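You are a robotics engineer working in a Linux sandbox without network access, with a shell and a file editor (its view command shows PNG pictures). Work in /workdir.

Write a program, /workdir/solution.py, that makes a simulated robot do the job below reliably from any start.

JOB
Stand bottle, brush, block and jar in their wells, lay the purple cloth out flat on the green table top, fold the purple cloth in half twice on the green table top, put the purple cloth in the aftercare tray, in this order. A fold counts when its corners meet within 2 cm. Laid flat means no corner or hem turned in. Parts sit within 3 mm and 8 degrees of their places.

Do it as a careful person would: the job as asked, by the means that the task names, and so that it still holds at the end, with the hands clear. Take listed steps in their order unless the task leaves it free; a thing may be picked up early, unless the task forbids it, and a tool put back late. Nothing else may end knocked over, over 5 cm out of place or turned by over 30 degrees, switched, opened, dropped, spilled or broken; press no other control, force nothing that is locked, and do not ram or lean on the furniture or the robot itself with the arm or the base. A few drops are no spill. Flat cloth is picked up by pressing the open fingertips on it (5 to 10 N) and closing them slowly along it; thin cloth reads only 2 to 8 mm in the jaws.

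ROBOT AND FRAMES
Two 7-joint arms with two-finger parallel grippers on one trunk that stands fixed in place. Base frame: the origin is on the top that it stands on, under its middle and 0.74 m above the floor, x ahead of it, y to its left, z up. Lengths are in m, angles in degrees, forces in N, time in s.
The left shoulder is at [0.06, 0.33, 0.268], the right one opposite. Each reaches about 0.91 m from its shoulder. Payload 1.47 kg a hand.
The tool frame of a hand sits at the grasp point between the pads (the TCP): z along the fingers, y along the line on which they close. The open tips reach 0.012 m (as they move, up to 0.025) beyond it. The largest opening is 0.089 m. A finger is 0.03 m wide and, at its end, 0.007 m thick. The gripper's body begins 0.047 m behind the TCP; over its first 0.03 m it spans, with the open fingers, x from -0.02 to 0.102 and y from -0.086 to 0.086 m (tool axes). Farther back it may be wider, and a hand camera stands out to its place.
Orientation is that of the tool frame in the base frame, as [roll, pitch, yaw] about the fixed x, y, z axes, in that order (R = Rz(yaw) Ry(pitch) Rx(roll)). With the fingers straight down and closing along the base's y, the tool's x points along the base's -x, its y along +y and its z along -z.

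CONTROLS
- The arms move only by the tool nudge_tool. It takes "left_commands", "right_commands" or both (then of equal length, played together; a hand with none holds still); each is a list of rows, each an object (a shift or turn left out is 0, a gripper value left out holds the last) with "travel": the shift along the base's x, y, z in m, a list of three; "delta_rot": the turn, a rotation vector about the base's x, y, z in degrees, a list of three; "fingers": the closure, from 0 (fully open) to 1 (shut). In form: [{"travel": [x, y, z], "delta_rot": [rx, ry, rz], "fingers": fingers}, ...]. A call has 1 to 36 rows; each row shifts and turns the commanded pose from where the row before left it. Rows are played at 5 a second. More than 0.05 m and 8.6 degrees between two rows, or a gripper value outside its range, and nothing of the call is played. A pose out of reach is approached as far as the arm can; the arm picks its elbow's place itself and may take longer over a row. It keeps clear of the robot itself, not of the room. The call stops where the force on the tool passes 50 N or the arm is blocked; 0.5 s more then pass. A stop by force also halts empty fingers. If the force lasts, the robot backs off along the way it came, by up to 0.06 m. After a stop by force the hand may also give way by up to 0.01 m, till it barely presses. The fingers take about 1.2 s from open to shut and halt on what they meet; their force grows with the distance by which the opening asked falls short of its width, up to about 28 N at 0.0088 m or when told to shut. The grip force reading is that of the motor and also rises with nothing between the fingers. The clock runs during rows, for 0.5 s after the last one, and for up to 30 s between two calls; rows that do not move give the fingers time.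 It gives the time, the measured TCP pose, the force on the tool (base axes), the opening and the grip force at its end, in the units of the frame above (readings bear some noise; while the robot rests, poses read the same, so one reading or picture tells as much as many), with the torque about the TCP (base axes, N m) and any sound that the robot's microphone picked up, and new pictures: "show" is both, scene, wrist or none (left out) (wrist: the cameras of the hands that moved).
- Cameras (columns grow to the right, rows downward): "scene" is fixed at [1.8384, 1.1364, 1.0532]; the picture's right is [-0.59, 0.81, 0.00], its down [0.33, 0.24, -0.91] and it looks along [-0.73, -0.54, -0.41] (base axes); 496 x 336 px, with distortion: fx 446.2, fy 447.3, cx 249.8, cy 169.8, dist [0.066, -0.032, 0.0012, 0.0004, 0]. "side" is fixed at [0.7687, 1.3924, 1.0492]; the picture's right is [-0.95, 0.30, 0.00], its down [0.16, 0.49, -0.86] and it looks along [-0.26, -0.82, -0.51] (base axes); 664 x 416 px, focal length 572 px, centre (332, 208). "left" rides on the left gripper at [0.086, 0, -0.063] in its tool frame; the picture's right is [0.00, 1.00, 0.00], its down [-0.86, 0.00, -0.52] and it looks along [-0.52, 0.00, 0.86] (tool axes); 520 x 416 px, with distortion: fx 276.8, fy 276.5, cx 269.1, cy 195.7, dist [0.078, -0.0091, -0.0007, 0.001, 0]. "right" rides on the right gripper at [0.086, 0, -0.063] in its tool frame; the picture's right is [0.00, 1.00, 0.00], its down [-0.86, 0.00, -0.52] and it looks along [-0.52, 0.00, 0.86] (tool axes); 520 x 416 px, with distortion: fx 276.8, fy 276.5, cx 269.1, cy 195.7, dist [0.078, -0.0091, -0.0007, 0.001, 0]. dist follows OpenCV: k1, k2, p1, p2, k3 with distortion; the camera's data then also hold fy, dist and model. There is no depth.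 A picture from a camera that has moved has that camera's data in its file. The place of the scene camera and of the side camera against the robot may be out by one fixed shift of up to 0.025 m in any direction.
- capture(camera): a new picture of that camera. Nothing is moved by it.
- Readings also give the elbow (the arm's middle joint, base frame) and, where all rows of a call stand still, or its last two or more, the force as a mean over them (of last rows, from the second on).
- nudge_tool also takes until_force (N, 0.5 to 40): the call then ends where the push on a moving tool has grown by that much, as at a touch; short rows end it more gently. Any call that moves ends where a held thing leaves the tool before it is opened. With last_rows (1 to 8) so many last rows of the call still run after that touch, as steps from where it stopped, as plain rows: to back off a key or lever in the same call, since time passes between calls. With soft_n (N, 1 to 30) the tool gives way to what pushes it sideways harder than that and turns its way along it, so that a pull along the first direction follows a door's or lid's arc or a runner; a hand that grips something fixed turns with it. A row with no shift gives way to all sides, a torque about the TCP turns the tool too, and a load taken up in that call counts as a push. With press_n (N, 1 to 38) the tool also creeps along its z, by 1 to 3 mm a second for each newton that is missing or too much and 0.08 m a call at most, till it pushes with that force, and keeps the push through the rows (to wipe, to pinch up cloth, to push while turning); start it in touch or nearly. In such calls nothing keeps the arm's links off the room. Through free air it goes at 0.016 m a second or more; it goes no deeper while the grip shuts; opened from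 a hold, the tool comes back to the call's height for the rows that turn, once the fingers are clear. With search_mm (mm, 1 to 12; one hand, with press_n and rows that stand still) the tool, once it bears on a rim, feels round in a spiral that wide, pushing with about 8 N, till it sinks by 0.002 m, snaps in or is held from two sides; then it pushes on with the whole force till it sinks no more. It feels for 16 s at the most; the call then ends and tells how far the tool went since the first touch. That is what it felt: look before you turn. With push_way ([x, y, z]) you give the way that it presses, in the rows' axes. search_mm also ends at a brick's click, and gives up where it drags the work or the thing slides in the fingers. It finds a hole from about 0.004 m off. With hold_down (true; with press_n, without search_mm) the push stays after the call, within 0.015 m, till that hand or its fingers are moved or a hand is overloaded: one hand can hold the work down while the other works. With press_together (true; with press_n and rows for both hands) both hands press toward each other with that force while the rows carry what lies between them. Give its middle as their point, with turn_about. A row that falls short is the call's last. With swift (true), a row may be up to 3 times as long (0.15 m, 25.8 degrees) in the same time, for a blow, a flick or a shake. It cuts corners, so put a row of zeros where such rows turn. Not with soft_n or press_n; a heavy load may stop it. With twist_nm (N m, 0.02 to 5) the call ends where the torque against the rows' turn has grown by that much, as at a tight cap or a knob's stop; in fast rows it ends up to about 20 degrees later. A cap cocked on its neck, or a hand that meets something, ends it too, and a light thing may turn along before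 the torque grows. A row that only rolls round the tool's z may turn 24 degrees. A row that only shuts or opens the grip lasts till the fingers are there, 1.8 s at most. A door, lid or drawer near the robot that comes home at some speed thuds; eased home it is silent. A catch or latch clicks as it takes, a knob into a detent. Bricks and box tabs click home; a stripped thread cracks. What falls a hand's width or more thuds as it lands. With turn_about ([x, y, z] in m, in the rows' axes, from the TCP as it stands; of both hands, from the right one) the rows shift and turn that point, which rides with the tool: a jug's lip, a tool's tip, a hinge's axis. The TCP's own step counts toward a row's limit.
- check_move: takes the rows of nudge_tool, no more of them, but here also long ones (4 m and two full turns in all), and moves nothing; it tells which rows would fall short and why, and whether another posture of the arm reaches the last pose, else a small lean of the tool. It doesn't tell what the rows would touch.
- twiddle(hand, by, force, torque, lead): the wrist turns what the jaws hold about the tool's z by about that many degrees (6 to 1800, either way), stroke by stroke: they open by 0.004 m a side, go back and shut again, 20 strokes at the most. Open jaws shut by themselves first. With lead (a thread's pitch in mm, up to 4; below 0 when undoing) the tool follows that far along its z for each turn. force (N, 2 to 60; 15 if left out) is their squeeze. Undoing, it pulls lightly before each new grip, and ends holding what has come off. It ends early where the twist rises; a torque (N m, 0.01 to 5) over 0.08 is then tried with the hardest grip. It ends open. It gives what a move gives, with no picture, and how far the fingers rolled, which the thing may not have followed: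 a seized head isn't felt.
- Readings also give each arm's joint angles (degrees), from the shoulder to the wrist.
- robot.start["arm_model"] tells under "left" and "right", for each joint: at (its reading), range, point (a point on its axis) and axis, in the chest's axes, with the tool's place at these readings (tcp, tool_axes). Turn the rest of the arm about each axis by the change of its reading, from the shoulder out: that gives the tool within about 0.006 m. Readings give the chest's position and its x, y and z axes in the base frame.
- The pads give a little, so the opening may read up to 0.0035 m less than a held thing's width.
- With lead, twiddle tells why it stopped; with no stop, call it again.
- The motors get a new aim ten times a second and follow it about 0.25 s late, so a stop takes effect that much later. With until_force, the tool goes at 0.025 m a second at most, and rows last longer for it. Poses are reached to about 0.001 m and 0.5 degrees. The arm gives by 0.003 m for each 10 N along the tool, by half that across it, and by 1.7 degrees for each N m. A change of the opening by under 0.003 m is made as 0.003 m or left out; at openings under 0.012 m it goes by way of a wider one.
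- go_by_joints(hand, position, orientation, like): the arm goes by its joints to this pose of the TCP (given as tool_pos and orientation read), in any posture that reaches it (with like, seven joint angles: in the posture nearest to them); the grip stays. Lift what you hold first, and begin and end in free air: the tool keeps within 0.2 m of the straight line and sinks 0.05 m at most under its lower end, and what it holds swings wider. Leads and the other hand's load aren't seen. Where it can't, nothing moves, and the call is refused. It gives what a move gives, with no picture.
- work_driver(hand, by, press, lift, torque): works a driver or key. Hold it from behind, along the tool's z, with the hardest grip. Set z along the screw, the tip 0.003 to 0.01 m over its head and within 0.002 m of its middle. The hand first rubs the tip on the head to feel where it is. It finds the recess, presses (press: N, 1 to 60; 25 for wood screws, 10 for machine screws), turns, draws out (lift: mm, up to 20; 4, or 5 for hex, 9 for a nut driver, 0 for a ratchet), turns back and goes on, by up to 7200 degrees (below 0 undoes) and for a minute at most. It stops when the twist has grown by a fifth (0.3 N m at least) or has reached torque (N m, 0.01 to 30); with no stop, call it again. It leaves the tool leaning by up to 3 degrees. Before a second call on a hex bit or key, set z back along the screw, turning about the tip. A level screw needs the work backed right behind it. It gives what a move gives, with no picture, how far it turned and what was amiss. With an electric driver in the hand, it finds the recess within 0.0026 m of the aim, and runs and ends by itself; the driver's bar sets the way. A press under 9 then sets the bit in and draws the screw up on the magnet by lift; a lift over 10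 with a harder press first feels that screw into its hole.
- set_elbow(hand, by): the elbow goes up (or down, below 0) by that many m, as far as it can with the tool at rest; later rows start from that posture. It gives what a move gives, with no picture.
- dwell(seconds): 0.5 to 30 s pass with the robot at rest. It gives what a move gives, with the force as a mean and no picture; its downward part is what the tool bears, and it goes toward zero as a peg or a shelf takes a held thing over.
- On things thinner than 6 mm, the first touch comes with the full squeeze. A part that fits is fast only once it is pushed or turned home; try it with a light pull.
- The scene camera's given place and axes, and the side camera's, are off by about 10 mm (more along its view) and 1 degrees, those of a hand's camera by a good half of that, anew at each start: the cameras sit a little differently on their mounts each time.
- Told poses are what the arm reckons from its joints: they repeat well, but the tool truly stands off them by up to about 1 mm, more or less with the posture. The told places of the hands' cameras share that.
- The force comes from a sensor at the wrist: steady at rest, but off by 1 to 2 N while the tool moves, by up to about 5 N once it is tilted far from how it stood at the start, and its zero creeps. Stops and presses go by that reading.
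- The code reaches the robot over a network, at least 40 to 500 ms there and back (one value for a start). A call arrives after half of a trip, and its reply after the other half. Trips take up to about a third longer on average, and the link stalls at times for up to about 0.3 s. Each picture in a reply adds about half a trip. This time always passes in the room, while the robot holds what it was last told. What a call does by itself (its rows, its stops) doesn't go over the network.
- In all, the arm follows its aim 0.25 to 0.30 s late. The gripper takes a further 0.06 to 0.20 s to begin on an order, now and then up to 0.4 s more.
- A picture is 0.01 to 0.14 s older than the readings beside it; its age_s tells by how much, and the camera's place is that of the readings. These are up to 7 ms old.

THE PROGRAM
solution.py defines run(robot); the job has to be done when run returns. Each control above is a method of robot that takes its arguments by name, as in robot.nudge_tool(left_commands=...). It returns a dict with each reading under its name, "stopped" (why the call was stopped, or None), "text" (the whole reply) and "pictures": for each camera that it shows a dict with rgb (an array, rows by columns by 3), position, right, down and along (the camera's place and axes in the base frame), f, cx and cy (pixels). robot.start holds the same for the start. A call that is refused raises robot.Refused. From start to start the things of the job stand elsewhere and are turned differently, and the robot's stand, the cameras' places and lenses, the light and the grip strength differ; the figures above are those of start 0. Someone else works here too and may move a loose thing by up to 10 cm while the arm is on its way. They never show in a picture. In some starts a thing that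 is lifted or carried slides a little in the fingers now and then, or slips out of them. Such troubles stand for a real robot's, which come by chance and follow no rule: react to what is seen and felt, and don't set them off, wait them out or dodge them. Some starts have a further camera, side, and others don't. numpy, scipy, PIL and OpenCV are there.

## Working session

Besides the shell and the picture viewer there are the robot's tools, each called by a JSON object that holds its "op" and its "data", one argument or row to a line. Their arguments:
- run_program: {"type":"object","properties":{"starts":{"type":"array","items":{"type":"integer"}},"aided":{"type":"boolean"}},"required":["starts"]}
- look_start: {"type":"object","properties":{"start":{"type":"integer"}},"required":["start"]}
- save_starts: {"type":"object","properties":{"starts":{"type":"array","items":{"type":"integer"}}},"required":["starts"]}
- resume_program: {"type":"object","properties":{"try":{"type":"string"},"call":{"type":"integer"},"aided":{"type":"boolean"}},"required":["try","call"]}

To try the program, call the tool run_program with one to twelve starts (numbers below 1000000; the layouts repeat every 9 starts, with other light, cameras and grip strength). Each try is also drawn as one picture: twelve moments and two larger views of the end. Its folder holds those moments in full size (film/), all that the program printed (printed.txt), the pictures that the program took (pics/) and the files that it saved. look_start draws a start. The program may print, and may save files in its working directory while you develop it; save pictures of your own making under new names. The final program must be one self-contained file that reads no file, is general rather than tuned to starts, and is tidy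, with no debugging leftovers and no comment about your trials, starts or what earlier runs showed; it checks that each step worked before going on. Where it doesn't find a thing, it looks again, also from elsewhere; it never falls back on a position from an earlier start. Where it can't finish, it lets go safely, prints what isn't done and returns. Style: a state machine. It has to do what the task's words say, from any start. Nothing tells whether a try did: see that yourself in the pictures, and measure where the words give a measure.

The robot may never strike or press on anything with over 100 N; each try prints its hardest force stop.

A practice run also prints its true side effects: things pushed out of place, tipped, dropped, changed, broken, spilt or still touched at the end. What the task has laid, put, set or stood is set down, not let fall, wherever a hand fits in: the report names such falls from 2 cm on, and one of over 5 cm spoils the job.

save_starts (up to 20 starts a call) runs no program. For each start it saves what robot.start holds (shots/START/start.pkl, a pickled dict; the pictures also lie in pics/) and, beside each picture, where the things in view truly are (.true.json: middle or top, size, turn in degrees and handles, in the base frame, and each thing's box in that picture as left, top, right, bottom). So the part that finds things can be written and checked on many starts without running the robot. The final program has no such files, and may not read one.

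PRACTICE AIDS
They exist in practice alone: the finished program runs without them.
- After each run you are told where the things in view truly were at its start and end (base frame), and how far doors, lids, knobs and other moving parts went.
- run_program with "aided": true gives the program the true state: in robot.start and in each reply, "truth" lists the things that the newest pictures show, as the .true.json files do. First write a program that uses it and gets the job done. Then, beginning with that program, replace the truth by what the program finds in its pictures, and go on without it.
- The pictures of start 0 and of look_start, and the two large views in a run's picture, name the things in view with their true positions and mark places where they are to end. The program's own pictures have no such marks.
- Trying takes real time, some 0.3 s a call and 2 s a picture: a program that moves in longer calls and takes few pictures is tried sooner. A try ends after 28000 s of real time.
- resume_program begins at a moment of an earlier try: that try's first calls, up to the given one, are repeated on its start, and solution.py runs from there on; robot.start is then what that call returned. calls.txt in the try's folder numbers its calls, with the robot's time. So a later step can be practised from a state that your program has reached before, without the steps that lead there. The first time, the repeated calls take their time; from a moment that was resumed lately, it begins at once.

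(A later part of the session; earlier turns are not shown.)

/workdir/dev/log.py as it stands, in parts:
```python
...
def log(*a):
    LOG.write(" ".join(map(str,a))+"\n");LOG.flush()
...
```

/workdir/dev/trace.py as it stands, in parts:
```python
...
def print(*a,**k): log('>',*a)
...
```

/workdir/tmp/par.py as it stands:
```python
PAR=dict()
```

```bash
cd /workdir && cat src/c_rig.py src/a_head.py
```

```text
# ---------------------------------------------------------------- driving the robot

class Rig:
    """The robot with its commanded poses, and moves that are checked before they are made."""

    SAFE_MARGIN = 0.02
    HIGH = 0.17

    def __init__(self, robot):
        self.robot = robot
        self.reading = robot.start
        chest = Pose(np.array(robot.start["chest position"], float),
                     np.array(robot.start["chest axes"], float).T)
        self.arms = {h: Arm(robot.start["arm_model"][h], chest) for h in HANDS}
        self.aim = {h: self.pose(h) for h in HANDS}
        self.pressed = dict.fromkeys(HANDS, False)
        self.chance = np.random.default_rng(0)
        self.cameras = {h: Camera(robot.start["pictures"][h], self.pose(h)) for h in HANDS}

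    def pose(self, hand):
        axes = Rotation.from_euler("xyz", self.reading[hand + "_orientation"], degrees=True)
        return Pose(np.array(self.reading[hand + "_tool_pos"], float), axes.as_matrix())

    def joints(self, hand):
        return np.array([self.reading[hand + "_joint angles"]], float)

    def opening(self, hand):
        return float(self.reading[hand + "_grip_width"])

    def force(self, hand):
        return np.array(self.reading[hand + "_force"], float)

    def other_balls(self, hand):
        other = HANDS[1 - HANDS.index(hand)]
        return self.arms[other].balls(self.joints(other))[0]

    def look(self, hand):
        picture = self.robot.capture(camera=hand)["pictures"][hand]
        return View(picture, self.cameras[hand], self.pose(hand), self.opening(hand))

    def play(self, rows, **options):
        """Play rows, given for each hand; return why the robot stopped early, if it did."""
        length = max(map(len, rows.values()))
        for first in range(0, length, 36):
            chunk = {h: (r + [{}] * length)[first:min(first + 36, length)] for h, r in rows.items()}
            self.reading = self.robot.nudge_tool(
                **{h + "_commands": r for h, r in chunk.items()}, **options)
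            for hand, played in chunk.items():
                aim = self.aim[hand]
                for row in played:
                    aim = Pose(aim.p + row.get("travel", 0), turn(row.get("delta_rot", 0 * UP), 1) @ aim.R)
                now = self.pose(hand)
                astray = np.linalg.norm(aim.p - now.p) > 0.008 or np.linalg.norm(aim.turn_to(now)) > 3
                pressing = bool(self.reading["stopped"]) or "press_n" in options
                self.aim[hand] = now if pressing or astray or self.pressed[hand] else aim
                self.pressed[hand] = pressing
            if self.reading["stopped"]:
                return self.reading["stopped"]
        return None

    def rows(self, paths, speed):
        """Rows that take the hands through their waypoints in step, easing in and out."""
        paths = {h: [self.aim[h]] + list(path) for h, path in paths.items()}
        legs = len(next(iter(paths.values()))) - 1
        rows = {h: [] for h in paths}
        for leg in range(legs):
            shifts = {h: path[leg + 1].p - path[leg].p for h, path in paths.items()}
            turns = {h: path[leg].turn_to(path[leg + 1]) for h, path in paths.items()}
            size = max(max(np.linalg.norm(shifts[h]) / (speed / 5), np.linalg.norm(turns[h]) / 8)
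                       for h in paths)
            shares = [1.0] * max(1, int(np.ceil(size)))
            if size > 1 and leg == 0:
                shares = [0.4] + shares
            if size > 1 and leg == legs - 1:
                shares = shares + [0.4]
            for share in np.array(shares) / sum(shares):
                for h in paths:
                    rows[h].append({"travel": (shifts[h] * share).tolist(),
                                    "delta_rot": (turns[h] * share).tolist()})
        return rows

    def move(self, paths, speed=0.2, openings=None, rest=0, **options):
        """Move along waypoints; a stop that was not asked for is Trouble."""
        rows = self.rows(paths, speed)
        for hand, opening in (openings or {}).items():
            rows[hand][0]["fingers"] = closure(opening)
        stop = self.play({h: r + [{}] * rest for h, r in rows.items()}, **options)
        if stop and "until_force" not in options:
            raise Trouble(stop)
        if not stop and any(np.linalg.norm(self.pose(h).p - path[-1].p) > 0.012 for h, path in paths.items()):
            raise Trouble("the arm fell short")
        return stop

    def grip(self, openings, steps=1, rest=2, **options):
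        """Bring the fingers to these openings, in even steps."""
        rows = {h: [{"fingers": closure(w)} for w in np.linspace(self.opening(h), goal, steps + 1)[1:]]
                + [{}] * rest for h, goal in openings.items()}
        return self.play(rows, **options)

    def margin_along(self, hand, q, poses):
        """For each starting posture, the arm's least margin along the poses."""
        arm = self.arms[hand]
        path, held = arm.follow(q, sample_path(poses))
        return np.where(held, arm.margin(path, self.other_balls(hand)).min(1), -1.0)

    def best_posture(self, hand, poses):
        """The posture at the first pose from which the others are best followed, and its margin."""
        arm, now = self.arms[hand], self.joints(hand)
        continued, held = arm.follow(now, sample_path([self.aim[hand], poses[0]]))
        q = np.vstack([continued[held, -1], arm.postures(poses[0])])
        if not len(q):
            return None, -1.0
        margins = self.margin_along(hand, q, poses)
        merit = np.minimum(margins, 1.5 * self.SAFE_MARGIN) - 2e-5 * np.linalg.norm(q - now, axis=1)
        merit[:held.sum()] += 0.01 * (margins[:held.sum()] > 0.015)
        return q[merit.argmax()], float(margins[merit.argmax()])

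    def best_pair(self, paths):
        """Postures at the paths' starts that let both arms follow them in step, and their margin."""
        counts = np.max([[len(sample_path([a, b])) for a, b in zip(p, p[1:])] for p in paths.values()], 0)
        choices = {}
        for hand, poses in paths.items():
            arm, now = self.arms[hand], self.joints(hand)
            continued, held = arm.follow(now, sample_path([self.aim[hand], poses[0]]))
            q = np.vstack([continued[held, -1], arm.postures(poses[0])])
            if not len(q):
                return None, -1.0
            steps = [a.toward(b, (k + 1) / n) for a, b, n in zip(poses, poses[1:], counts) for k in range(n)]
            path, held = arm.follow(q, steps)
            margins = np.where(held, arm.margin(path).min(1), -1.0)
            effort = 2e-5 * np.linalg.norm(q - now, axis=1)
            order = np.argsort(effort - np.minimum(margins, 1.5 * self.SAFE_MARGIN))[:12]
            choices[hand] = [(q[i], margins[i], effort[i], arm.balls(path[i])) for i in order]
        rated = []
        for left, right in itertools.product(choices["left"], choices["right"]):
            apart = np.linalg.norm(left[3][:, :, None] - right[3][:, None], axis=-1)
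            margin = min(left[1], right[1], (apart - Arm.RADII[:, None] - Arm.RADII).min())
            merit = min(margin, 1.5 * self.SAFE_MARGIN) - left[2] - right[2]
            rated.append((merit, {"left": left[0], "right": right[0]}, margin))
        return max(rated, key=lambda entry: entry[0])[1:]

    def travel(self, hand, goal, then=(), opening=None, obstacles=(), posture=None, strict=False):
        """Take an empty hand through free air to a pose from which `then` can be followed.

        `posture` is the one to change to if the present one won't do; with `strict`, no other will.
        """
        start = self.aim[hand]
        width = max(self.opening(hand), opening or 0)
        high = [start.raised(max(0, self.HIGH - start.p[2])), goal.raised(max(0, self.HIGH - goal.p[2]))]
        openings = None if opening is None else {hand: opening}
        if posture is None:
            posture, margin = self.best_posture(hand, [high[1], goal, *then])
        else:
            margin = self.margin_along(hand, posture[None], [high[1], goal, *then])[0]
        if margin < 0:
            raise Trouble(f"the {hand} arm has no clear posture there")
        here = self.arms[hand].margin(self.joints(hand), self.other_balls(hand))[0]
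        needed = min(self.SAFE_MARGIN, margin - 0.003, here - 0.003)
        room = min(0.015, hand_clearance([start, goal], width, obstacles) - 0.002)
        halfway = high[0].toward(high[1], 0.5)
        other_way = Pose(halfway.p, turn(UP, 180) @ halfway.R)
        for route in ([goal], high + [goal], [high[0], other_way, high[1], goal]):
            reached = self.arms[hand].follow(self.joints(hand), sample_path([start, *route]))[0][0, -1]
            if strict and np.abs(reached - posture).max() > 8:
                continue
            if (hand_clearance(sample_path([start, *route]), width, obstacles) > room
                    and self.margin_along(hand, self.joints(hand), [start, *route, *then])[0] > needed):
                return self.move({hand: route}, openings=openings, rest=1)
        if start.p[2] < self.HIGH - 0.005:
            self.move({hand: high[:1]})
        self.swing(hand, high[1], posture)
        return self.move({hand: [goal]}, openings=openings, rest=1)

    def bring_both(self, choices, opening, obstacles):
        """Take both hands to the start of the first pair of paths that suits the arms, and return it."""
        best = (0.008, None, None)
        for paths in choices:
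            if all(hand_clearance(sample_path(path), opening, obstacles) > 0.001 for path in paths.values()):
                postures, margin = self.best_pair(paths)
                best = max(best, (margin, paths, postures), key=lambda entry: entry[0])
                if margin > self.SAFE_MARGIN:
                    break
        margin, paths, postures = best
        print('pair', margin, postures)
        if paths is None:
            raise Trouble("the arms cannot take this together")
        for hand in ("right", "left"):
            self.travel(hand, paths[hand][0], (), opening, obstacles, postures[hand], strict=True)
        return paths

    def press(self, hands, force):
        """Set the fingertips down, one hand after the other, till they push with about that force."""
        unloaded = {hand: self.force(hand) for hand in hands}
        for hand in hands:
            if not self.move({hand: [self.aim[hand].raised(-0.04)]}, 0.025, until_force=0.7 * force):
                raise Trouble("there is nothing under the fingers")
        for _ in range(8):
            self.play({hand: [{}] * 3 for hand in hands}, press_n=force, push_way=[0, 0, -1])
            if all((self.force(hand) - unloaded[hand])[2] > 0.65 * force for hand in hands):
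                break

    def slide(self, goals, force=5):
        """Press the fingertips on the cloth, slide it along the table with them, and lift off."""
        self.press(list(goals), force)
        level = {hand: [Pose(at_height(goal.p, self.aim[hand].p[2]), goal.R)] for hand, goal in goals.items()}
        self.move(level, 0.04, rest=1, press_n=force, push_way=[0, 0, -1])
        self.move({hand: [self.aim[hand].raised(0.05)] for hand in goals}, 0.08)

    def pinch(self, hands, drift=None, force=7):
        """Press the open fingertips on the cloth and shut them along it, while the hands drift."""
        self.press(hands, force)
        self.stroke(hands, 0.0, drift, 8, press_n=force, push_way=[0, 0, -1])
        self.move({hand: [self.aim[hand].raised(0.006)] for hand in hands}, 0.05)
        print('pinched', [self.opening(hand) for hand in hands])
        if min(map(self.opening, hands)) < 0.001:
            raise Trouble("the fingers have not caught the cloth")

    def carry(self, paths, speed=0.1):
        """Move with cloth in the hands.  If one of them loses it, go on, so that the other sets it down."""
        for _ in HANDS:
            try:
                return self.move(paths, speed, rest=2)
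            except Trouble:
                if min(map(self.opening, paths)) > 0.001:
                    raise
                misses = np.sum([[np.linalg.norm(pose.p - self.aim[hand].p) for pose in path]
                                 for hand, path in paths.items()], 0)
                paths = {hand: path[misses.argmin():] for hand, path in paths.items()}
        return self.move(paths, speed, rest=2)

    def stroke(self, hands, opening, drift, steps, **options):
        """Open or shut by steps; with a drift, a unit vector, one finger of each hand stands still."""
        rows = {}
        for hand in hands:
            start = self.opening(hand)
            shift = 1e-5 * UP if drift is None else drift * abs(opening - start) / 2 / steps
            rows[hand] = [{"fingers": closure(w), "travel": shift.tolist()}
                          for w in np.linspace(start, opening, steps + 1)[1:]] + [{}]
        self.play(rows, **options)

    def look_at(self, hand, point, height, yaws=(180, 150, 210, 120, 240, 90, 270), tilts=(20, 5),
                obstacles=()):
        """Look down on a point, from the first of the yaws that the arm can take with ease."""
        poses = [self.cameras[hand].over(point, height, yaw, tilt) for yaw in yaws for tilt in tilts]
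        poses = [pose for pose in poses if hand_clearance([pose], MAX_OPENING, obstacles) > 0.02]
        now = self.joints(hand)
        for pose in poses:
            if self.margin_along(hand, now, [self.aim[hand].raised(0.01), pose])[0] > self.SAFE_MARGIN:
                break
        else:
            pose = max(poses, key=lambda p: min(self.best_posture(hand, [p, p])[1], self.SAFE_MARGIN))
        self.travel(hand, pose, opening=MAX_OPENING, obstacles=obstacles)
        if self.opening(hand) < MAX_OPENING - 0.002:
            self.grip({hand: MAX_OPENING})
        return self.look(hand)

    def swing(self, hand, goal, posture):
        """Change posture by the joints, along a route that keeps clear of everything."""
        arm = self.arms[hand]
        for attempt in range(5):
            now = self.joints(hand)[0]
            route = arm.route(now, posture, self.other_balls(hand), self.chance, attempt == 0)
            try:
                for q in [hop for a, b in zip([now, *route], route) for hop in arm.hops(a, b)][:-1]:
                    p, R = arm.forward(q[None])[:2]
                    self.by_joints(hand, Pose(p[0], R[0]), q)
                if route:
                    return self.by_joints(hand, goal, posture)
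            except self.robot.Refused:
                continue
        raise Trouble(f"the {hand} arm cannot change its posture")

    def by_joints(self, hand, goal, posture):
        angles = Rotation.from_matrix(goal.R).as_euler("xyz", degrees=True)
        self.reading = self.robot.go_by_joints(
            hand=hand, position=goal.p.tolist(), orientation=angles.tolist(), like=posture.tolist())
        self.aim[hand] = self.pose(hand)
        if self.reading["stopped"]:
            raise Trouble(self.reading["stopped"])


def closure(opening):
    return float(np.clip(1 - opening / MAX_OPENING, 0, 1))


"""Stand four parts in their wells, lay the cloth flat, fold it twice and put it in the tray.

The job is a state machine (class Job).  Every state looks with the hand cameras,
acts, and names the next state; a step is left only after a picture has confirmed it.
Lengths are in metres, angles in degrees, positions in the robot's base frame.
"""
import collections
import copy
import enum
import itertools
from dataclasses import dataclass, field, replace

import cv2
import numpy as np
from scipy import ndimage, optimize
from scipy.spatial.transform import Rotation

UP = np.array([0.0, 0.0, 1.0])
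HANDS = ("left", "right")

# The fixed room.
TABLE_X = (-0.17, 0.54)
TABLE_Y = (-0.52, 0.375)
BACK_WALL_X = -0.185
SIDE_WALL_Y = -0.53
MAST_RADIUS = 0.07
COLUMN_RADIUS = 0.048

# The gripper.
MAX_OPENING = 0.0888


class Trouble(Exception):
    """A step did not go as planned; the state machine decides what follows."""


# ---------------------------------------------------------------- geometry

def turn(axis, degrees):
    return Rotation.from_rotvec(np.asarray(axis, float) * degrees, degrees=True).as_matrix()


def heading(degrees):
    return np.array([np.cos(np.radians(degrees)), np.sin(np.radians(degrees)), 0.0])


def bearing(vector):
    return float(np.degrees(np.arctan2(vector[1], vector[0])))


def wrap(degrees, period=360.0):
    return (degrees + period / 2) % period - period / 2


def unit(vector):
    return vector / np.maximum(np.linalg.norm(vector, axis=-1, keepdims=True), 1e-12)


def at_height(point, z):
    return np.array([point[0], point[1], z], float)


def hand_axes(yaw, tilt=0.0):
    """Fingers down.  The camera faces along `yaw`; `tilt` leans the wrist the same way."""
    return turn(UP, yaw) @ turn((0, 1, 0), tilt) @ np.diag([-1.0, 1.0, -1.0])


@dataclass(frozen=True, eq=False)
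class Pose:
    p: np.ndarray
    R: np.ndarray

    def shifted(self, by):
        return Pose(self.p + by, self.R)

    def raised(self, dz):
        return self.shifted(dz * UP)

    def nudged(self, by):
        """Shifted by by[:3] and turned by by[3:], both in its own axes."""
        return self @ Pose(by[:3], turn(by[3:], 1))

    def apply(self, points):
        return np.asarray(points) @ self.R.T + self.p

    def local(self, points):
        return (np.asarray(points) - self.p) @ self.R

    def __matmul__(self, other):
        return Pose(self.apply(other.p), self.R @ other.R)

    def inverse(self):
        return Pose(-self.p @ self.R, self.R.T)

    def turn_to(self, other):
        return Rotation.from_matrix(other.R @ self.R.T).as_rotvec(degrees=True)

    def toward(self, other, share):
        return Pose(self.p + share * (other.p - self.p), turn(self.turn_to(other), share) @ self.R)


def sample_path(poses, step=0.02, step_turn=6.0):
    """The poses after the first on a polyline, at most a step apart."""
    samples = []
    for a, b in zip(poses, poses[1:]):
        size = max(np.linalg.norm(b.p - a.p) / step, np.linalg.norm(a.turn_to(b)) / step_turn)
        count = max(1, int(np.ceil(size)))
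        samples += [a.toward(b, (k + 1) / count) for k in range(count)]
    return samples


@dataclass(frozen=True, eq=False)
class Box:
    """An obstacle: a box with rounded upright edges, standing on the origin of its pose."""
    pose: Pose
    size: tuple
    rounding: float = 0.0

    def distance(self, points):
        half = np.array(self.size) / 2
        over = np.abs(self.pose.local(points) - half[2] * UP) - half
        flat = over[..., :2] + self.rounding
        side = (np.linalg.norm(np.maximum(flat, 0), axis=-1) + np.minimum(flat.max(-1), 0)
                - self.rounding)
        both = np.stack([side, over[..., 2]], -1)
        return np.linalg.norm(np.maximum(both, 0), axis=-1) + np.minimum(both.max(-1), 0)
```

```bash
cd /workdir && python3 dev/cl.py 071_start36:107,126,140 071_start40:100,117,132 071_start43:109,125,146 071_start37:104,123,143,206,230; cat dev/cl.py; cat dev/j.sh; ls dev
```

```text
# cl.py RUN... : rectified top views of every FIND_CLOTH capture
exec(open('/workdir/dev/data.py').read())
def top(v,x0=0.14,x1=0.58,y0=-0.36,y1=0.08,res=0.00115,z=0.002):
    xs=np.arange(x1,x0,-res);ys=np.arange(y1,y0,-res)
    P=np.stack(np.broadcast_arrays(xs[:,None],ys[None,:],z),-1);px=v.project(P).astype(np.float32)
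    im=cv2.remap(bgr(v),px[...,0],px[...,1],cv2.INTER_CUBIC)
    c=v.truth and tr_get(v.truth,'purple cloth')
    if c:
        for p in c['own_corners']: cv2.circle(im,(int((y1-p[1])/res),int((x1-p[0])/res)),4,(0,255,255),1)
    return im
if __name__=='__main__':
    ims=[]
    for a in sys.argv[1:]:
        run,_,ns=a.partition(':');V,fit=calibrated(run)
        for n,v in V.items():
            if (str(n) in ns.split(',')) if ns else (v.tag=='FIND_CLOTH' and v.hand=='right'):
                im=top(v);cv2.putText(im,'%s #%d'%(run,n),(3,14),0,0.45,(0,0,0),1);ims.append(im)
    while len(ims)%4: ims.append(ims[0]*0)
    cv2.imwrite('/workdir/tmp/m.png',np.vstack([np.hstack(ims[i:i+4]) for i in range(0,len(ims),4)]))
#!/bin/bash
cd /workdir; echo "PAR=dict($1)" > tmp/par.py; shift; python3 dev/build.py tmp/par.py dev/log.py dev/truth.py dev/trace.py "$@"; python3 -c "import ast;ast.parse(open('solution.py').read())"
b.sh
base0.py
build.py
c.sh
cam0.py
cl.py
clothlib.py
data.py
evalp.py
fm.py
g.sh
geo.py
j.sh
kin0.py
last.sh
log.py
mont.py
multi.sh
off.py
prep.py
sheet.py
split.py
sub.py
sum.py
t_c1.py
t_c2.py
t_c3.py
t_c4.py
t_c5.py
t_c6.py
t_c7.py
t_e1.py
t_e2.py
t_f1.py
t_f2.py
t_f3.py
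t_f4.py
t_f5.py
t_f6.py
t_g1.py
t_g2.py
t_p1.py
t_parts.py
t_s1.py
trace.py
truth.py
zoom.py
```

View /workdir/tmp/m.png

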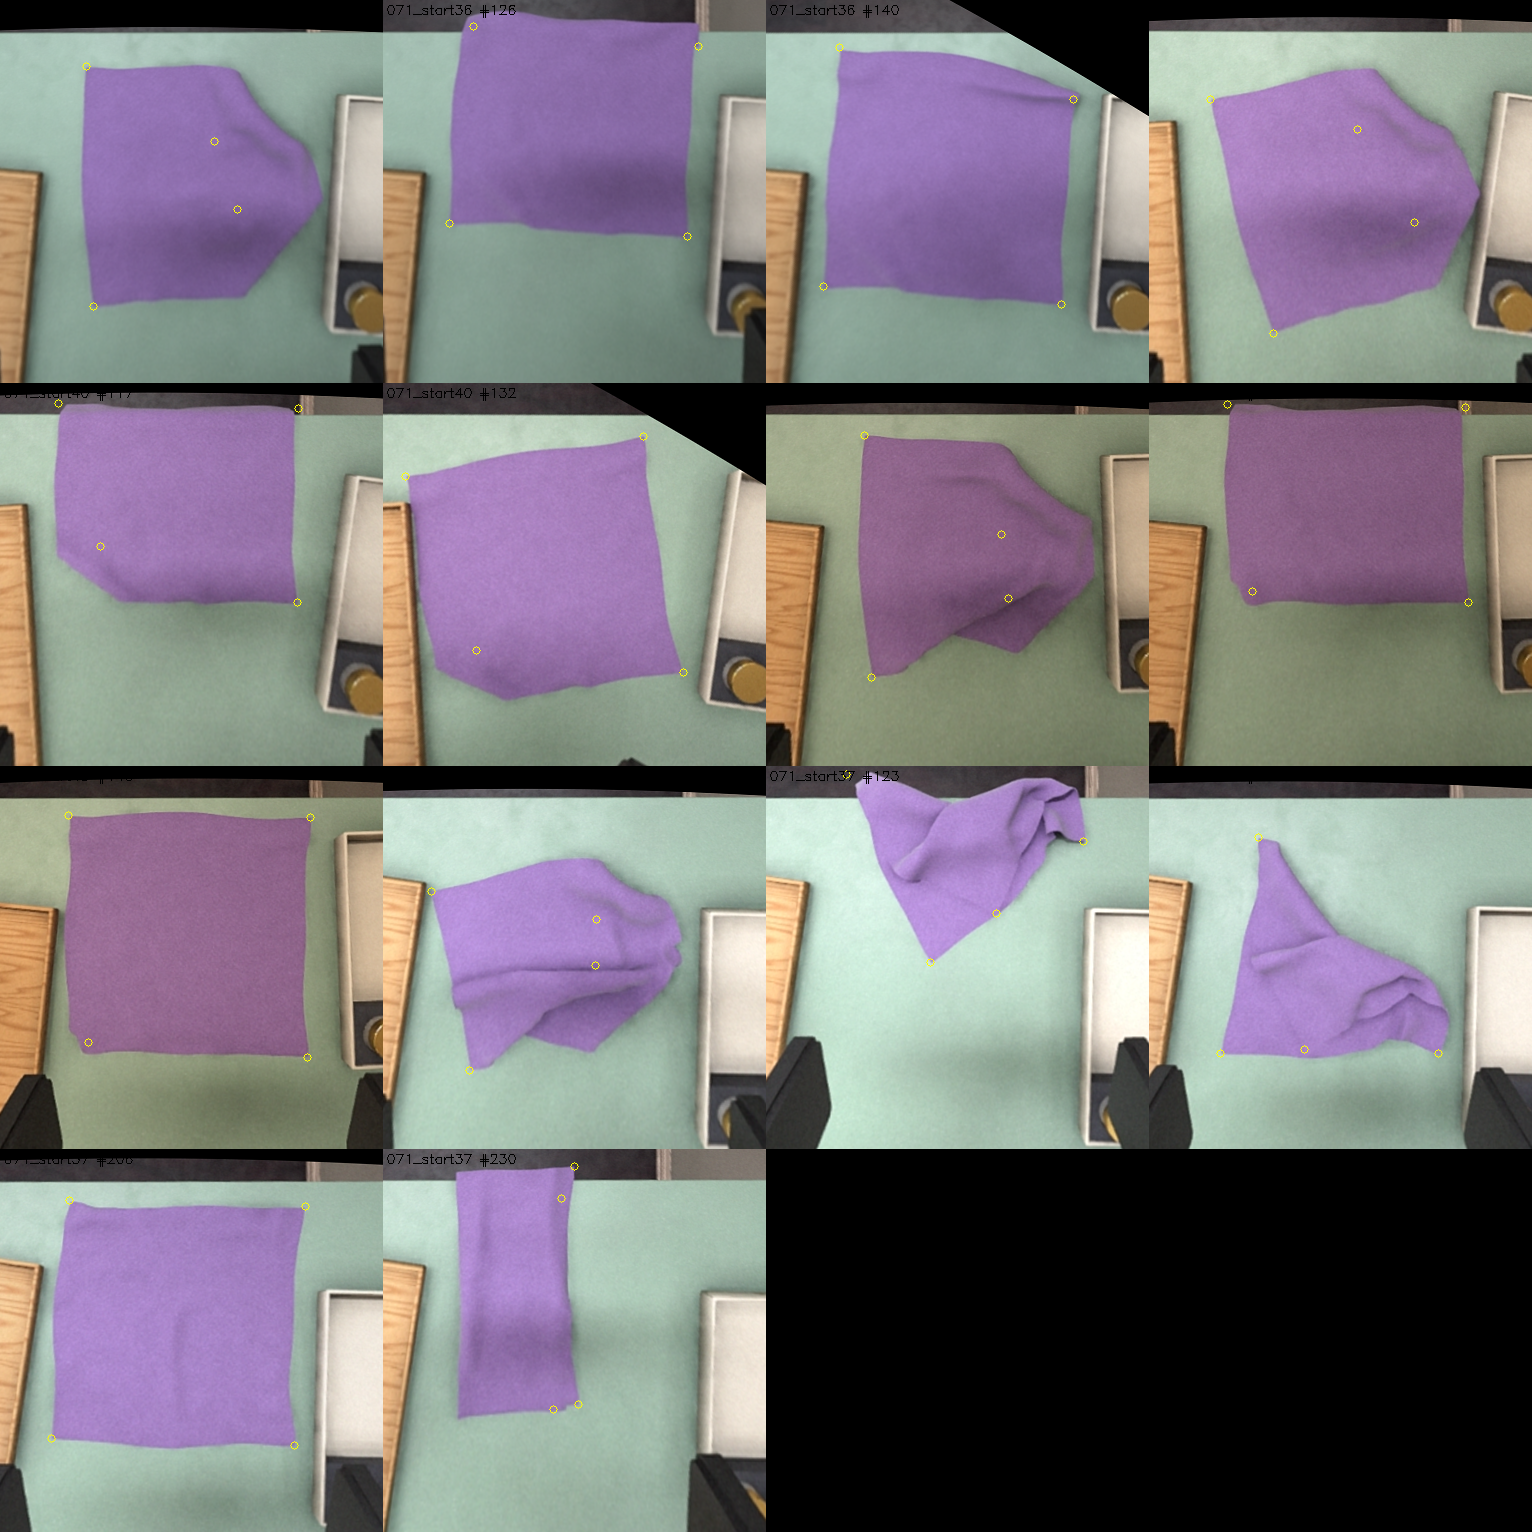

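```bash
cd /workdir && cat dev/prep.py dev/split.py dev/log.py dev/truth.py dev/trace.py dev/sum.py dev/g.sh dev/c.sh; grep -n "pinched" runs/071_start*/log.txt | cut -c1-120 | awk -F: '{print $1,$3}' | sed 's/runs.071_start//; s/.log.txt//' | tr '\n' ';' | cut -c1-3000
```

```text
# prep.py RUN.. : what a resumed job needs (camera mounts, tints, trays) -> tmp/prep_START.pkl
exec(open('/workdir/dev/data.py').read())
for run in sys.argv[1:]:
    V=views_of(run,only=set(range(24)));out={}
    for hand,thing in (('left',WoodenTray),('right',Tray)):
        S=[v for v in V if v.hand==hand and v.tag=='SURVEY'][:2]
        p=calibrate_on(S,thing);out[hand]=(S[0].camera.mount,S[0].camera.tint,p.p,p.R,S[0].camera.seat.p,S[0].camera.seat.R)
    pickle.dump(out,open('/workdir/tmp/prep_%s.pkl'%run.split('start')[1],'wb'))
def snap(rig,name,hand='right'):
    rig.robot.capture(camera=hand);c=rig.robot.truth and tr_get(rig.robot.truth,'purple cloth')
    if c:
        C=np.array(c['own_corners']);D=np.linalg.norm(C[:,None]-C,axis=-1)
        log('> TRUE cloth',name,(C*1000).round().astype(int).tolist(),(D[np.triu_indices(4,1)]*1000).round().astype(int).tolist(),round(rig.opening(hand),4))
_carry=Rig.carry
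def carry(self,paths,speed=0.1):
    if self.robot.tag not in PAR.get('split',()): return _carry(self,paths,speed)
    snap(self,'before')
    for k in range(len(paths['right'])):
        _carry(self,{h:p[k:k+1] for h,p in paths.items()},speed);snap(self,'leg%d'%k)
        if 'left' in paths: self.robot.capture(camera='left')
Rig.carry=carry
import pickle,time,sys
LOG=open('log.txt','w')
def log(*a):
    LOG.write(" ".join(map(str,a))+"\n");LOG.flush()
class Logged:
    def __init__(s,robot):
        s._r=robot;s.start=dict(robot.start);s.Refused=robot.Refused;s.truth=robot.start.get('truth');s.n=0;s.last=robot.start;s.tag=''
        if 'arm_model' not in s.start or 'left' not in s.start['pictures'] or 'right' not in s.start['pictures']:
            s.start['pictures']={h:robot.capture(camera=h)['pictures'][h] for h in HANDS}
            s.start['arm_model']=pickle.load(open('/workdir/shots/0/start.pkl','rb'))['arm_model']
    def __getattr__(s,name):
        def call(**k):
            s.n+=1
            try: r=getattr(s._r,name)(**k)
            except s.Refused as e:
                log('  REFUSED',name,e,{a:np.round(b,3).tolist() for a,b in k.items() if a in('position','like')}); raise
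            s.truth=r.get('truth') or s.truth
            if 'time_s' in r: s.last=r
            if name=='capture':
                pickle.dump(dict(pic=r['pictures'][k['camera']],cam=k['camera'],truth=s.truth,last={a:b for a,b in s.last.items() if a not in('pictures','text')},tag=s.tag,n=s.n),open('v%03d_%s.pkl'%(s.n,k['camera']),'wb'))
                log('  #%d capture'%s.n,k['camera'],s.tag)
            elif name=='check_move': log('  check',r['text'][:300])
            else:
                hs=[k['hand']] if 'hand' in k else [h for h in HANDS if h+'_commands' in k]
                o={a:b for a,b in k.items() if a not in('left_commands','right_commands','position','orientation','hand','like')}
                log('  #%d %.0fs %s'%(s.n,r['time_s'],name[:5]),o or '',*['%s p%s F%s w%.4f q%s'%(h[0],r[h+'_tool_pos'],r[h+'_force'],r[h+'_grip_width'],[round(x) for x in r[h+'_joint angles']]) for h in hs],('STOP '+r['stopped'].split(';')[0]) if r['stopped'] else '',r['text'].split('time_s')[0].strip() if not r['stopped'] else '',*[l for l in r['text'].split('\n') if 'sound' in l or 'heard' in l])
            return r
        return call
NAMES={'bottle':'chain wash bottle','brush':'chain brush','block':'buffing block','jar':'polish jar'}
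def tr_get(truth,name):
    for t in truth:
        if t['name']==name and 'centre' in t: return t
def tr_pose(truth,name):
    t=tr_get(truth,NAMES.get(name,name))
    if t is None: return None
    return Pose(np.array([*t['centre'][:2],t['foot_top_z'][0]]),turn(UP,t['yaw']-90))
# dev wrapper: logs states, prints and calls into log.txt
import builtins,traceback
np.set_printoptions(precision=4,suppress=True,linewidth=200)
def print(*a,**k): log('>',*a)
_step=Job.step
def step(self,state):
    self.rig.robot.tag=state.name;t=time.process_time()
    log('STATE',state.name,self.rig.reading.get('time_s'),'n',self.rig.robot.n)
    if state.name in PAR.get('stop',()): return State.DONE
    r=_step(self,state)
    T=self.rig.robot.truth;c=T and tr_get(T,'purple cloth')
    if c and state.name in('FIND_CLOTH','CHECK_TRAY'):
        C=np.array(c['own_corners']);D=np.linalg.norm(C[:,None]-C,axis=-1)
        log('> TRUE cloth',(C*1000).round().astype(int).tolist(),'dist',(D[np.triu_indices(4,1)]*1000).round().astype(int).tolist(),{k:v for k,v in c.items() if 'open' in k})
    if time.process_time()-t>3: log('  cpu %.1f'%(time.process_time()-t))
    return r
Job.step=step
def run(robot):
    try: Job(Logged(robot)).run()
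    except Exception: log(traceback.format_exc())
_seat=Scene.well_in_view
def well_in_view(self,view,part,held):
    r=_seat(self,view,part,held);T=LOGGED[0].truth
    if T and tr_pose(T,part.name) and tr_pose(T,'aftercare tray'):
        t=tr_pose(T,part.name).p-part.seat(tr_pose(T,'aftercare tray')).p
        log('> TRUE',part.name,'err of held-seat (mm)',(1e3*((held.p-r.p)-t)).round(1))
    return r
Scene.well_in_view=well_in_view
LOGGED=[]
def run(robot):
    try: LOGGED.append(Logged(robot));j=Job(LOGGED[0]);j.folds=PAR.get('folds');j.run()
    except Exception: log(traceback.format_exc())
_play=Rig.play
def play(self,rows,**o):
    r=_play(self,rows,**o)
    if self.robot.tag in PAR.get('film',()) and min(self.pose(h).p[2] for h in rows)<PAR.get('filmz',0.1):
        for h in rows: self.robot.capture(camera=h)
        c=self.robot.truth and tr_get(self.robot.truth,'purple cloth')
        if c: log('  corners',(np.array(c['own_corners'])*1000).round().astype(int).tolist())
    return r
Rig.play=play
def run(robot):
    try:
        LOGGED.append(Logged(robot));j=Job(LOGGED[0]);j.folds=PAR.get('folds')
        if 'begin' not in PAR: return j.run()
        d=pickle.load(open('/workdir/tmp/prep_%d.pkl'%PAR['start'],'rb'))
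        for h in HANDS: j.rig.cameras[h].mount,j.rig.cameras[h].tint=d[h][:2];j.rig.cameras[h].seat=Pose(*d[h][4:])
        j.scene.board=Pose(*d['left'][2:4]);j.scene.tray=Pose(*d['right'][2:4]);j.scene.edge=0.544
        T=LOGGED[0].truth or []
        j.scene.tray=tr_pose(T,'aftercare tray') or j.scene.tray;j.scene.board=tr_pose(T,'wooden tray') or j.scene.board
        if 'PART' not in PAR['begin']: j.scene.seated=set(PARTS);j.expected=np.array(PAR.get('at',(0.36,-0.11,0)))
        state=State[PAR['begin']]
        while state is not State.DONE: state=j.step(state)
    except Exception: log(traceback.format_exc())
# sum.py RUN : one line a start: states (short), troubles, final corner spread
import sys,glob,re
S=dict(SURVEY='S',FIND_PARTS='f',REACH_PART='r',GRIP_PART='g',CARRY_PART='',SEAT_PART='s',CHECK_PART='',PUT_BACK_PART='B',FIND_CLOTH='.',MAKE_ROOM='M',DRAW_CLOTH='D',LAY_FLAT='L',PULL_BACK='P',FOLD_ONCE='1',FOLD_TWICE='2',STOW_CLOTH='T',CHECK_TRAY='c',FINISH='!')
for r in sorted(glob.glob('/workdir/runs/%s_*'%sys.argv[1])):
    L=open(r+'/log.txt').read().split('\n');o='';tr=[];last=''
    for l in L:
        if l.startswith('STATE'):
            s=l.split()[1]
            if s in('FOLD_TWICE','STOW_CLOTH','FINISH') and last:
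                C=eval(last[last.index('[['):last.index(']]')+2]);d=eval(last.split('dist ')[1].split(' {')[0])
                o+='(%d)'%(max(d[2],d[3]) if s=='FOLD_TWICE' and d[2]<100 else max(d) if s!='FOLD_TWICE' else max(d[0],d[5]));last=''
            o+=S.get(s,'<'+s+'>')
        elif l.startswith('> TRUE cloth [['): last=l
        elif re.match(r'> [A-Z_]+:',l) or 'Error' in l: tr.append(l[2:100]);o+='X'
    print(r.split('/')[-1],'L%d'%(int(r.split('start')[1])%9),o)
    for t in dict.fromkeys(tr): print('     ',tr.count(t),'x',t)
#!/bin/bash
# g.sh RUN grep [width]
cd /workdir; for r in runs/$1_*; do echo "== $r"; grep -E "$2" $r/log.txt | sed 's/ q\[[^]]*\]//g' | cut -c1-${3:-150}; done
#!/bin/bash
cd /workdir; dev/g.sh $1 '^> [A-Z_]+:|STATE (LAY|PULL|SHIFT|FOLD|DRAW|MAKE|STOW|CHECK_T|FINI)|Traceback|Error|REFUSED|^> (cloth|pair|pinched|scooped|TRUE cloth)' ${2:-190} | sed 's/np.float64//g; s/{.left.: array.*//'
36 > pinched [0.0025];36 > pinched [0.0029, 0.0025];36 > pinched [0.0029, 0.0029];36 > pinched [0.0029, 0.0029];37 > pinched [0.002];37 > pinched [0.002, 0.002];37 > pinched [0.0029, 0.0032];37 > pinched [0.0029, 0.0029];37 > pinched [0.0023, 0.0029];37 > pinched [0.0065];38 > pinched [0.002];38 > pinched [0.0024, 0.0024];38 > pinched [0.0024, 0.0024];38 > pinched [0.0044];39 > pinched [0.002];39 > pinched [0.0032, 0.0028];39 > pinched [0.0024, 0.0028];39 > pinched [0.0043];40 > pinched [0.0022];40 > pinched [0.0029, 0.0029];40 > pinched [0.0025, 0.0029];41 > pinched [0.002];41 > pinched [0.0023, 0.0023];41 > pinched [0.0027, 0.0023];41 > pinched [0.0051];42 > pinched [0.0019];42 > pinched [0.0029, 0.0024];42 > pinched [0.0029, 0.0029];42 > pinched [0.0029, 0.0029];42 > pinched [0.0043];43 > pinched [0.0024];43 > pinched [0.0024, 0.0024];43 > pinched [0.0024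, 0.0024];43 > pinched [0.0024, 0.0024];44 > pinched [0.002];44 > pinched [0.0027, 0.0027];44 > pinched [0.0027, 0.0023];44 > pinched [0.0039];
```

```bash
cd /workdir && python3 dev/prep.py 071_start36 071_start37 071_start38 071_start39 071_start40 071_start41 071_start42 071_start43 071_start44 && dev/j.sh "begin='FIND_CLOTH',start=43,at=(0.37,-0.13,0),split=('LAY_FLAT',),stop=('PULL_BACK','FOLD_ONCE')" dev/split.py
```

```text
(no output)
```

{"op": "resume_program", "data": {
  "try": "071_start43",
  "call": 109,
  "aided": true
}}

```text
start 43: the program ran to its end; ended at 320 s after 47 calls; force stops 0; side effects: none; picture: runs/072_start43/film.png
truly, at the start (base frame, m): aftercare tray middle [0.372, -0.402, 0.014], turned 93.0 degrees; chain wash bottle middle [0.273, -0.257, 0.04], turned 66.0 degrees; chain brush middle [0.23, -0.166, 0.038], turned 57.0 degrees; buffing block middle [0.356, -0.131, 0.03], turned 54.0 degrees; polish jar middle [0.493, -0.118, 0.021], turned 116.0 degrees; purple cloth middle [0.341, 0.233, 0.011], its own corners [[0.443, 0.186, 0.003], [0.467, 0.327, 0.003], [0.196, 0.299, 0.001], [0.204, 0.145, 0.007]], 61% lying open; green table top top [0.185, -0.073, 0.0], turned -90.0 degrees; aftercare tray top [0.404, -0.4, 0.004], turned -87.0 degrees; wooden tray middle [0.262, 0.129, 0.009], turned 84.0 degrees
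truly, at the end (base frame, m): aftercare tray middle [0.373, -0.403, 0.014], turned 92.0 degrees; chain wash bottle middle [0.283, -0.474, 0.044], turned 65.0 degrees; chain brush middle [0.281, -0.432, 0.042], turned 11.0 degrees; buffing block middle [0.28, -0.394, 0.034], turned 92.0 degrees; polish jar middle [0.279, -0.346, 0.025], turned 115.0 degrees; purple cloth middle [0.459, -0.147, -0.005], its own corners [[0.328, -0.289, 0.001], [0.552, -0.284, -0.053], [0.557, -0.01, -0.049], [0.355, -0.042, 0.001]], 83% lying open; green table top top [0.185, -0.073, 0.0], turned -90.0 degrees; aftercare tray top [0.405, -0.402, 0.004], turned -88.0 degrees; wooden tray middle [0.262, 0.129, 0.009], turned 84.0 degrees; battery pack middle [0.27, 0.468, 0.025], turned 90.0 degrees; red lead middle [0.385, 0.538, 0.003]; yellow lead middle [0.465, 0.538, 0.003]; lens stand middle [0.269, 0.57, 0.055], turned 90.0 degrees
```

```bash
cd /workdir && grep -E "TRUE|hems|> cloth" runs/072_start43/log.txt | cut -c1-220; grep -E "nudge" runs/072_start43/log.txt | sed 's/ q\[[^]]*\]//g; s/F\[[^]]*\]//g' | cut -c1-170 | tail -16
```

```text
> cloth [[0.3357, -0.2782], [0.4241, -0.2921], [0.5192, -0.0343], [0.244, -0.0437]] [0.0895 0.2748 0.2754 0.2517] 0.727 -0.0243
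> hems [(np.float64(0.013), [0.244, -0.044], [0.519, -0.034]), (np.float64(0.046), [0.519, -0.034], [0.424, -0.292])]
> TRUE cloth [[406, -191, 1], [520, -33, 3], [241, -41, 1], [332, -199, 1]] dist [195, 223, 74, 279, 251, 182] {'lies_open': 0.75}
> hems [(np.float64(0.013), [0.244, -0.044], [0.519, -0.034]), (np.float64(0.046), [0.519, -0.034], [0.424, -0.292])]
> TRUE cloth before [[408, -190, 1], [522, -61, 1], [243, -73, 1], [332, -199, 1]] [172, 202, 77, 279, 235, 154] 0.0024
> TRUE cloth leg0 [[408, -190, 1], [520, -69, 39], [246, -80, 37], [330, -199, 1]] [169, 199, 79, 274, 233, 150] 0.0024
> TRUE cloth leg1 [[440, -170, 1], [518, -163, 189], [261, -64, 188], [314, -89, 1]] [204, 280, 150, 275, 287, 196] 0.0024
> TRUE cloth leg2 [[404, -279, 47], [415, -277, 267], [326, -18, 265], [329, -21, 51]] [220, 349, 269, 274, 346, 214] 0.0024
> TRUE cloth leg3 [[284, -284, 50], [300, -285, 266], [294, -12, 265], [301, -17, 53]] [217, 347, 268, 273, 342, 212] 0.0024
> TRUE cloth leg4 [[217, -283, 31], [223, -285, 246], [217, -12, 246], [225, -16, 34]] [215, 346, 267, 273, 343, 212] 0.0024
> TRUE cloth before [[209, -284, 31], [223, -285, 246], [217, -12, 246], [219, -16, 34]] [215, 347, 268, 273, 343, 212] 0.0024
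> TRUE cloth leg0 [[240, -281, 1], [259, -286, 202], [254, -12, 201], [266, -26, 1]] [202, 335, 256, 274, 329, 201] 0.0024
> TRUE cloth leg1 [[222, -289, 1], [383, -285, 107], [378, -12, 105], [276, -35, 1]] [193, 334, 260, 273, 292, 147] 0.0024
> TRUE cloth leg2 [[257, -289, 1], [485, -285, 28], [482, -12, 26], [296, -41, 1]] [230, 358, 251, 273, 310, 190] 0.0024
> TRUE cloth leg3 [[328, -289, 1], [566, -285, -2], [562, -12, -4], [355, -42, 1]] [238, 363, 248, 273, 322, 209] 0.0024
> cloth [[0.3293, -0.2876], [0.5477, -0.2777], [0.5558, -0.0179], [0.3528, -0.0166]] [0.2186 0.2599 0.203  0.272 ] 0.788 0.0141
> TRUE cloth [[328, -289, 1], [552, -284, -53], [557, -10, -49], [355, -42, 1]] dist [230, 364, 248, 274, 317, 211] {'lies_open': 0.83}
  #9 277s nudge {'press_n': 7, 'push_way': [0, 0, -1]} l p[0.2552, -0.0677, 0.0265]  w0.0365 r p[0.5094, -0.0564, 0.0258]  w0.0365  
  #10 280s nudge {'press_n': 7, 'push_way': [0, 0, -1]} l p[0.2564, -0.0852, 0.0268]  w0.0041 r p[0.5111, -0.0726, 0.0262]  w0.0041  
  #11 281s nudge  l p[0.2557, -0.0854, 0.0295]  w0.0024 r p[0.5095, -0.0748, 0.0282]  w0.0024  
  #13 283s nudge  l p[0.2586, -0.0851, 0.0754]  w0.0024 r p[0.5079, -0.0767, 0.0759]  w0.0024  
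  #16 287s nudge  l p[0.2695, -0.0751, 0.2255]  w0.0024 r p[0.5028, -0.1652, 0.226]  w0.0024  
  #19 290s nudge  l p[0.3347, -0.0249, 0.3045]  w0.0024 r p[0.414, -0.2617, 0.3044]  w0.0024  
  #22 293s nudge  l p[0.3096, -0.0205, 0.3027]  w0.0024 r p[0.3105, -0.2697, 0.3027]  w0.0024  
  #25 296s nudge  l p[0.2368, -0.0205, 0.2813]  w0.0024 r p[0.2381, -0.2701, 0.2809]  w0.0024  
  #29 298s nudge  l p[0.2718, -0.0205, 0.2368]  w0.0024 r p[0.2727, -0.2705, 0.2371]  w0.0024  
  #32 302s nudge  l p[0.3854, -0.0205, 0.1448]  w0.0024 r p[0.3867, -0.2697, 0.1444]  w0.0024  
  #35 305s nudge  l p[0.4785, -0.0207, 0.0659]  w0.0024 r p[0.4795, -0.2697, 0.0653]  w0.0024  
  #38 308s nudge  l p[0.5596, -0.021, 0.0353]  w0.0024 r p[0.5612, -0.2703, 0.0354]  w0.0024  
  #41 310s nudge  l p[0.5842, -0.0209, 0.0353]  w0.0505 r p[0.5854, -0.27, 0.0358]  w0.0505  
  #42 312s nudge  l p[0.5941, -0.0211, 0.0953]  w0.0505 r p[0.5949, -0.2709, 0.0956]  w0.0505  
  #43 316s nudge  l p[0.4005, 0.2595, 0.2191]  w0.0505  
  #44 319s nudge  r p[0.4229, -0.1448, 0.3196]  w0.0888  
```

```bash
cd /workdir && cat > dev/pk.py <<'E'
# pk.py RUN.. : corners of the folded cloth, relative to their mean, in the packet's own axes (u to the crease, v across)
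import sys,glob,numpy as np
for run in sys.argv[1:]:
  for r in sorted(glob.glob('/workdir/runs/%s_*'%run)):
    L=open(r+'/log.txt').read().split('\n');st='';prev='';o=[]
    for l in L:
        if l.startswith('STATE'): prev,st=st,l.split()[1]
        elif l.startswith('> pinched') and st=='STOW_CLOTH' or l.startswith('> scooped'): o.append(l[10:])
        elif l.startswith('> TRUE cloth [[') and prev in('FOLD_ONCE','FOLD_TWICE','STOW_CLOTH'):
            C=np.array(eval(l[l.index('[['):l.index(']]')+2]),float)
            if prev=='FOLD_ONCE':
                o.append('F1 '+' '.join('%d,%d,%d'%tuple(c) for c in C[np.argsort(C[:,0])]));continue
            if prev=='FOLD_TWICE': order=np.argsort(C[:,2]+1e-3*C[:,0])
            D=(C-C[order[0]])[order]
            if prev=='STOW_CLOTH': D=np.c_[-D[:,1],D[:,0],D[:,2]]
            o.append(('F2 ' if prev=='FOLD_TWICE' else 'T ')+' '.join('%d,%d,%d'%tuple(c) for c in D[1:]))
    if o: print(r.split('start')[1],' | '.join(o))
E
python3 dev/pk.py 071
```

```text
37 F1 280,-116,1 286,-145,1 523,-125,1 560,-140,-1 | [0.0023, 0.002] | F2 9,-28,0 0,-26,3 97,92,16 | [0.0065] | T 4,-26,2 -2,-18,6 118,69,23
38 F1 280,-149,1 281,-153,4 557,-154,2 558,-153,-2 | [0.0029, 0.0029] | F2 2,-7,2 -2,-3,5 9,-8,6 | [0.0044] | T 1,-5,2 -3,-2,6 21,-11,5
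39 F1 278,-129,4 280,-123,1 555,-128,1 557,-128,-1 | [0.0028, 0.0028] | F2 -4,-6,2 -5,-9,4 5,-12,6 | [0.0043] | T -2,-6,2 -2,-8,4 9,-10,5
41 F1 279,-129,3 283,-124,1 556,-129,1 558,-127,-2 | [0.0027, 0.0027] | F2 -4,-6,2 -10,-6,3 1,-8,5 | [0.0051] | T -1,-6,2 -2,-6,3 8,-7,5
42 F1 275,-157,1 278,-159,2 554,-156,-2 556,-158,-1 | [0.0024, 0.0029] | F2 3,-2,1 -5,-1,6 9,-1,9 | [0.0043] | T 1,0,2 -1,7,7 16,4,10
44 F1 281,-152,5 284,-147,1 558,-148,3 561,-149,-5 | [0.0023, 0.0027] | F2 -5,-7,2 -3,-9,3 8,-14,5 | [0.0039] | T -3,-7,2 0,-8,4 17,-15,4
```

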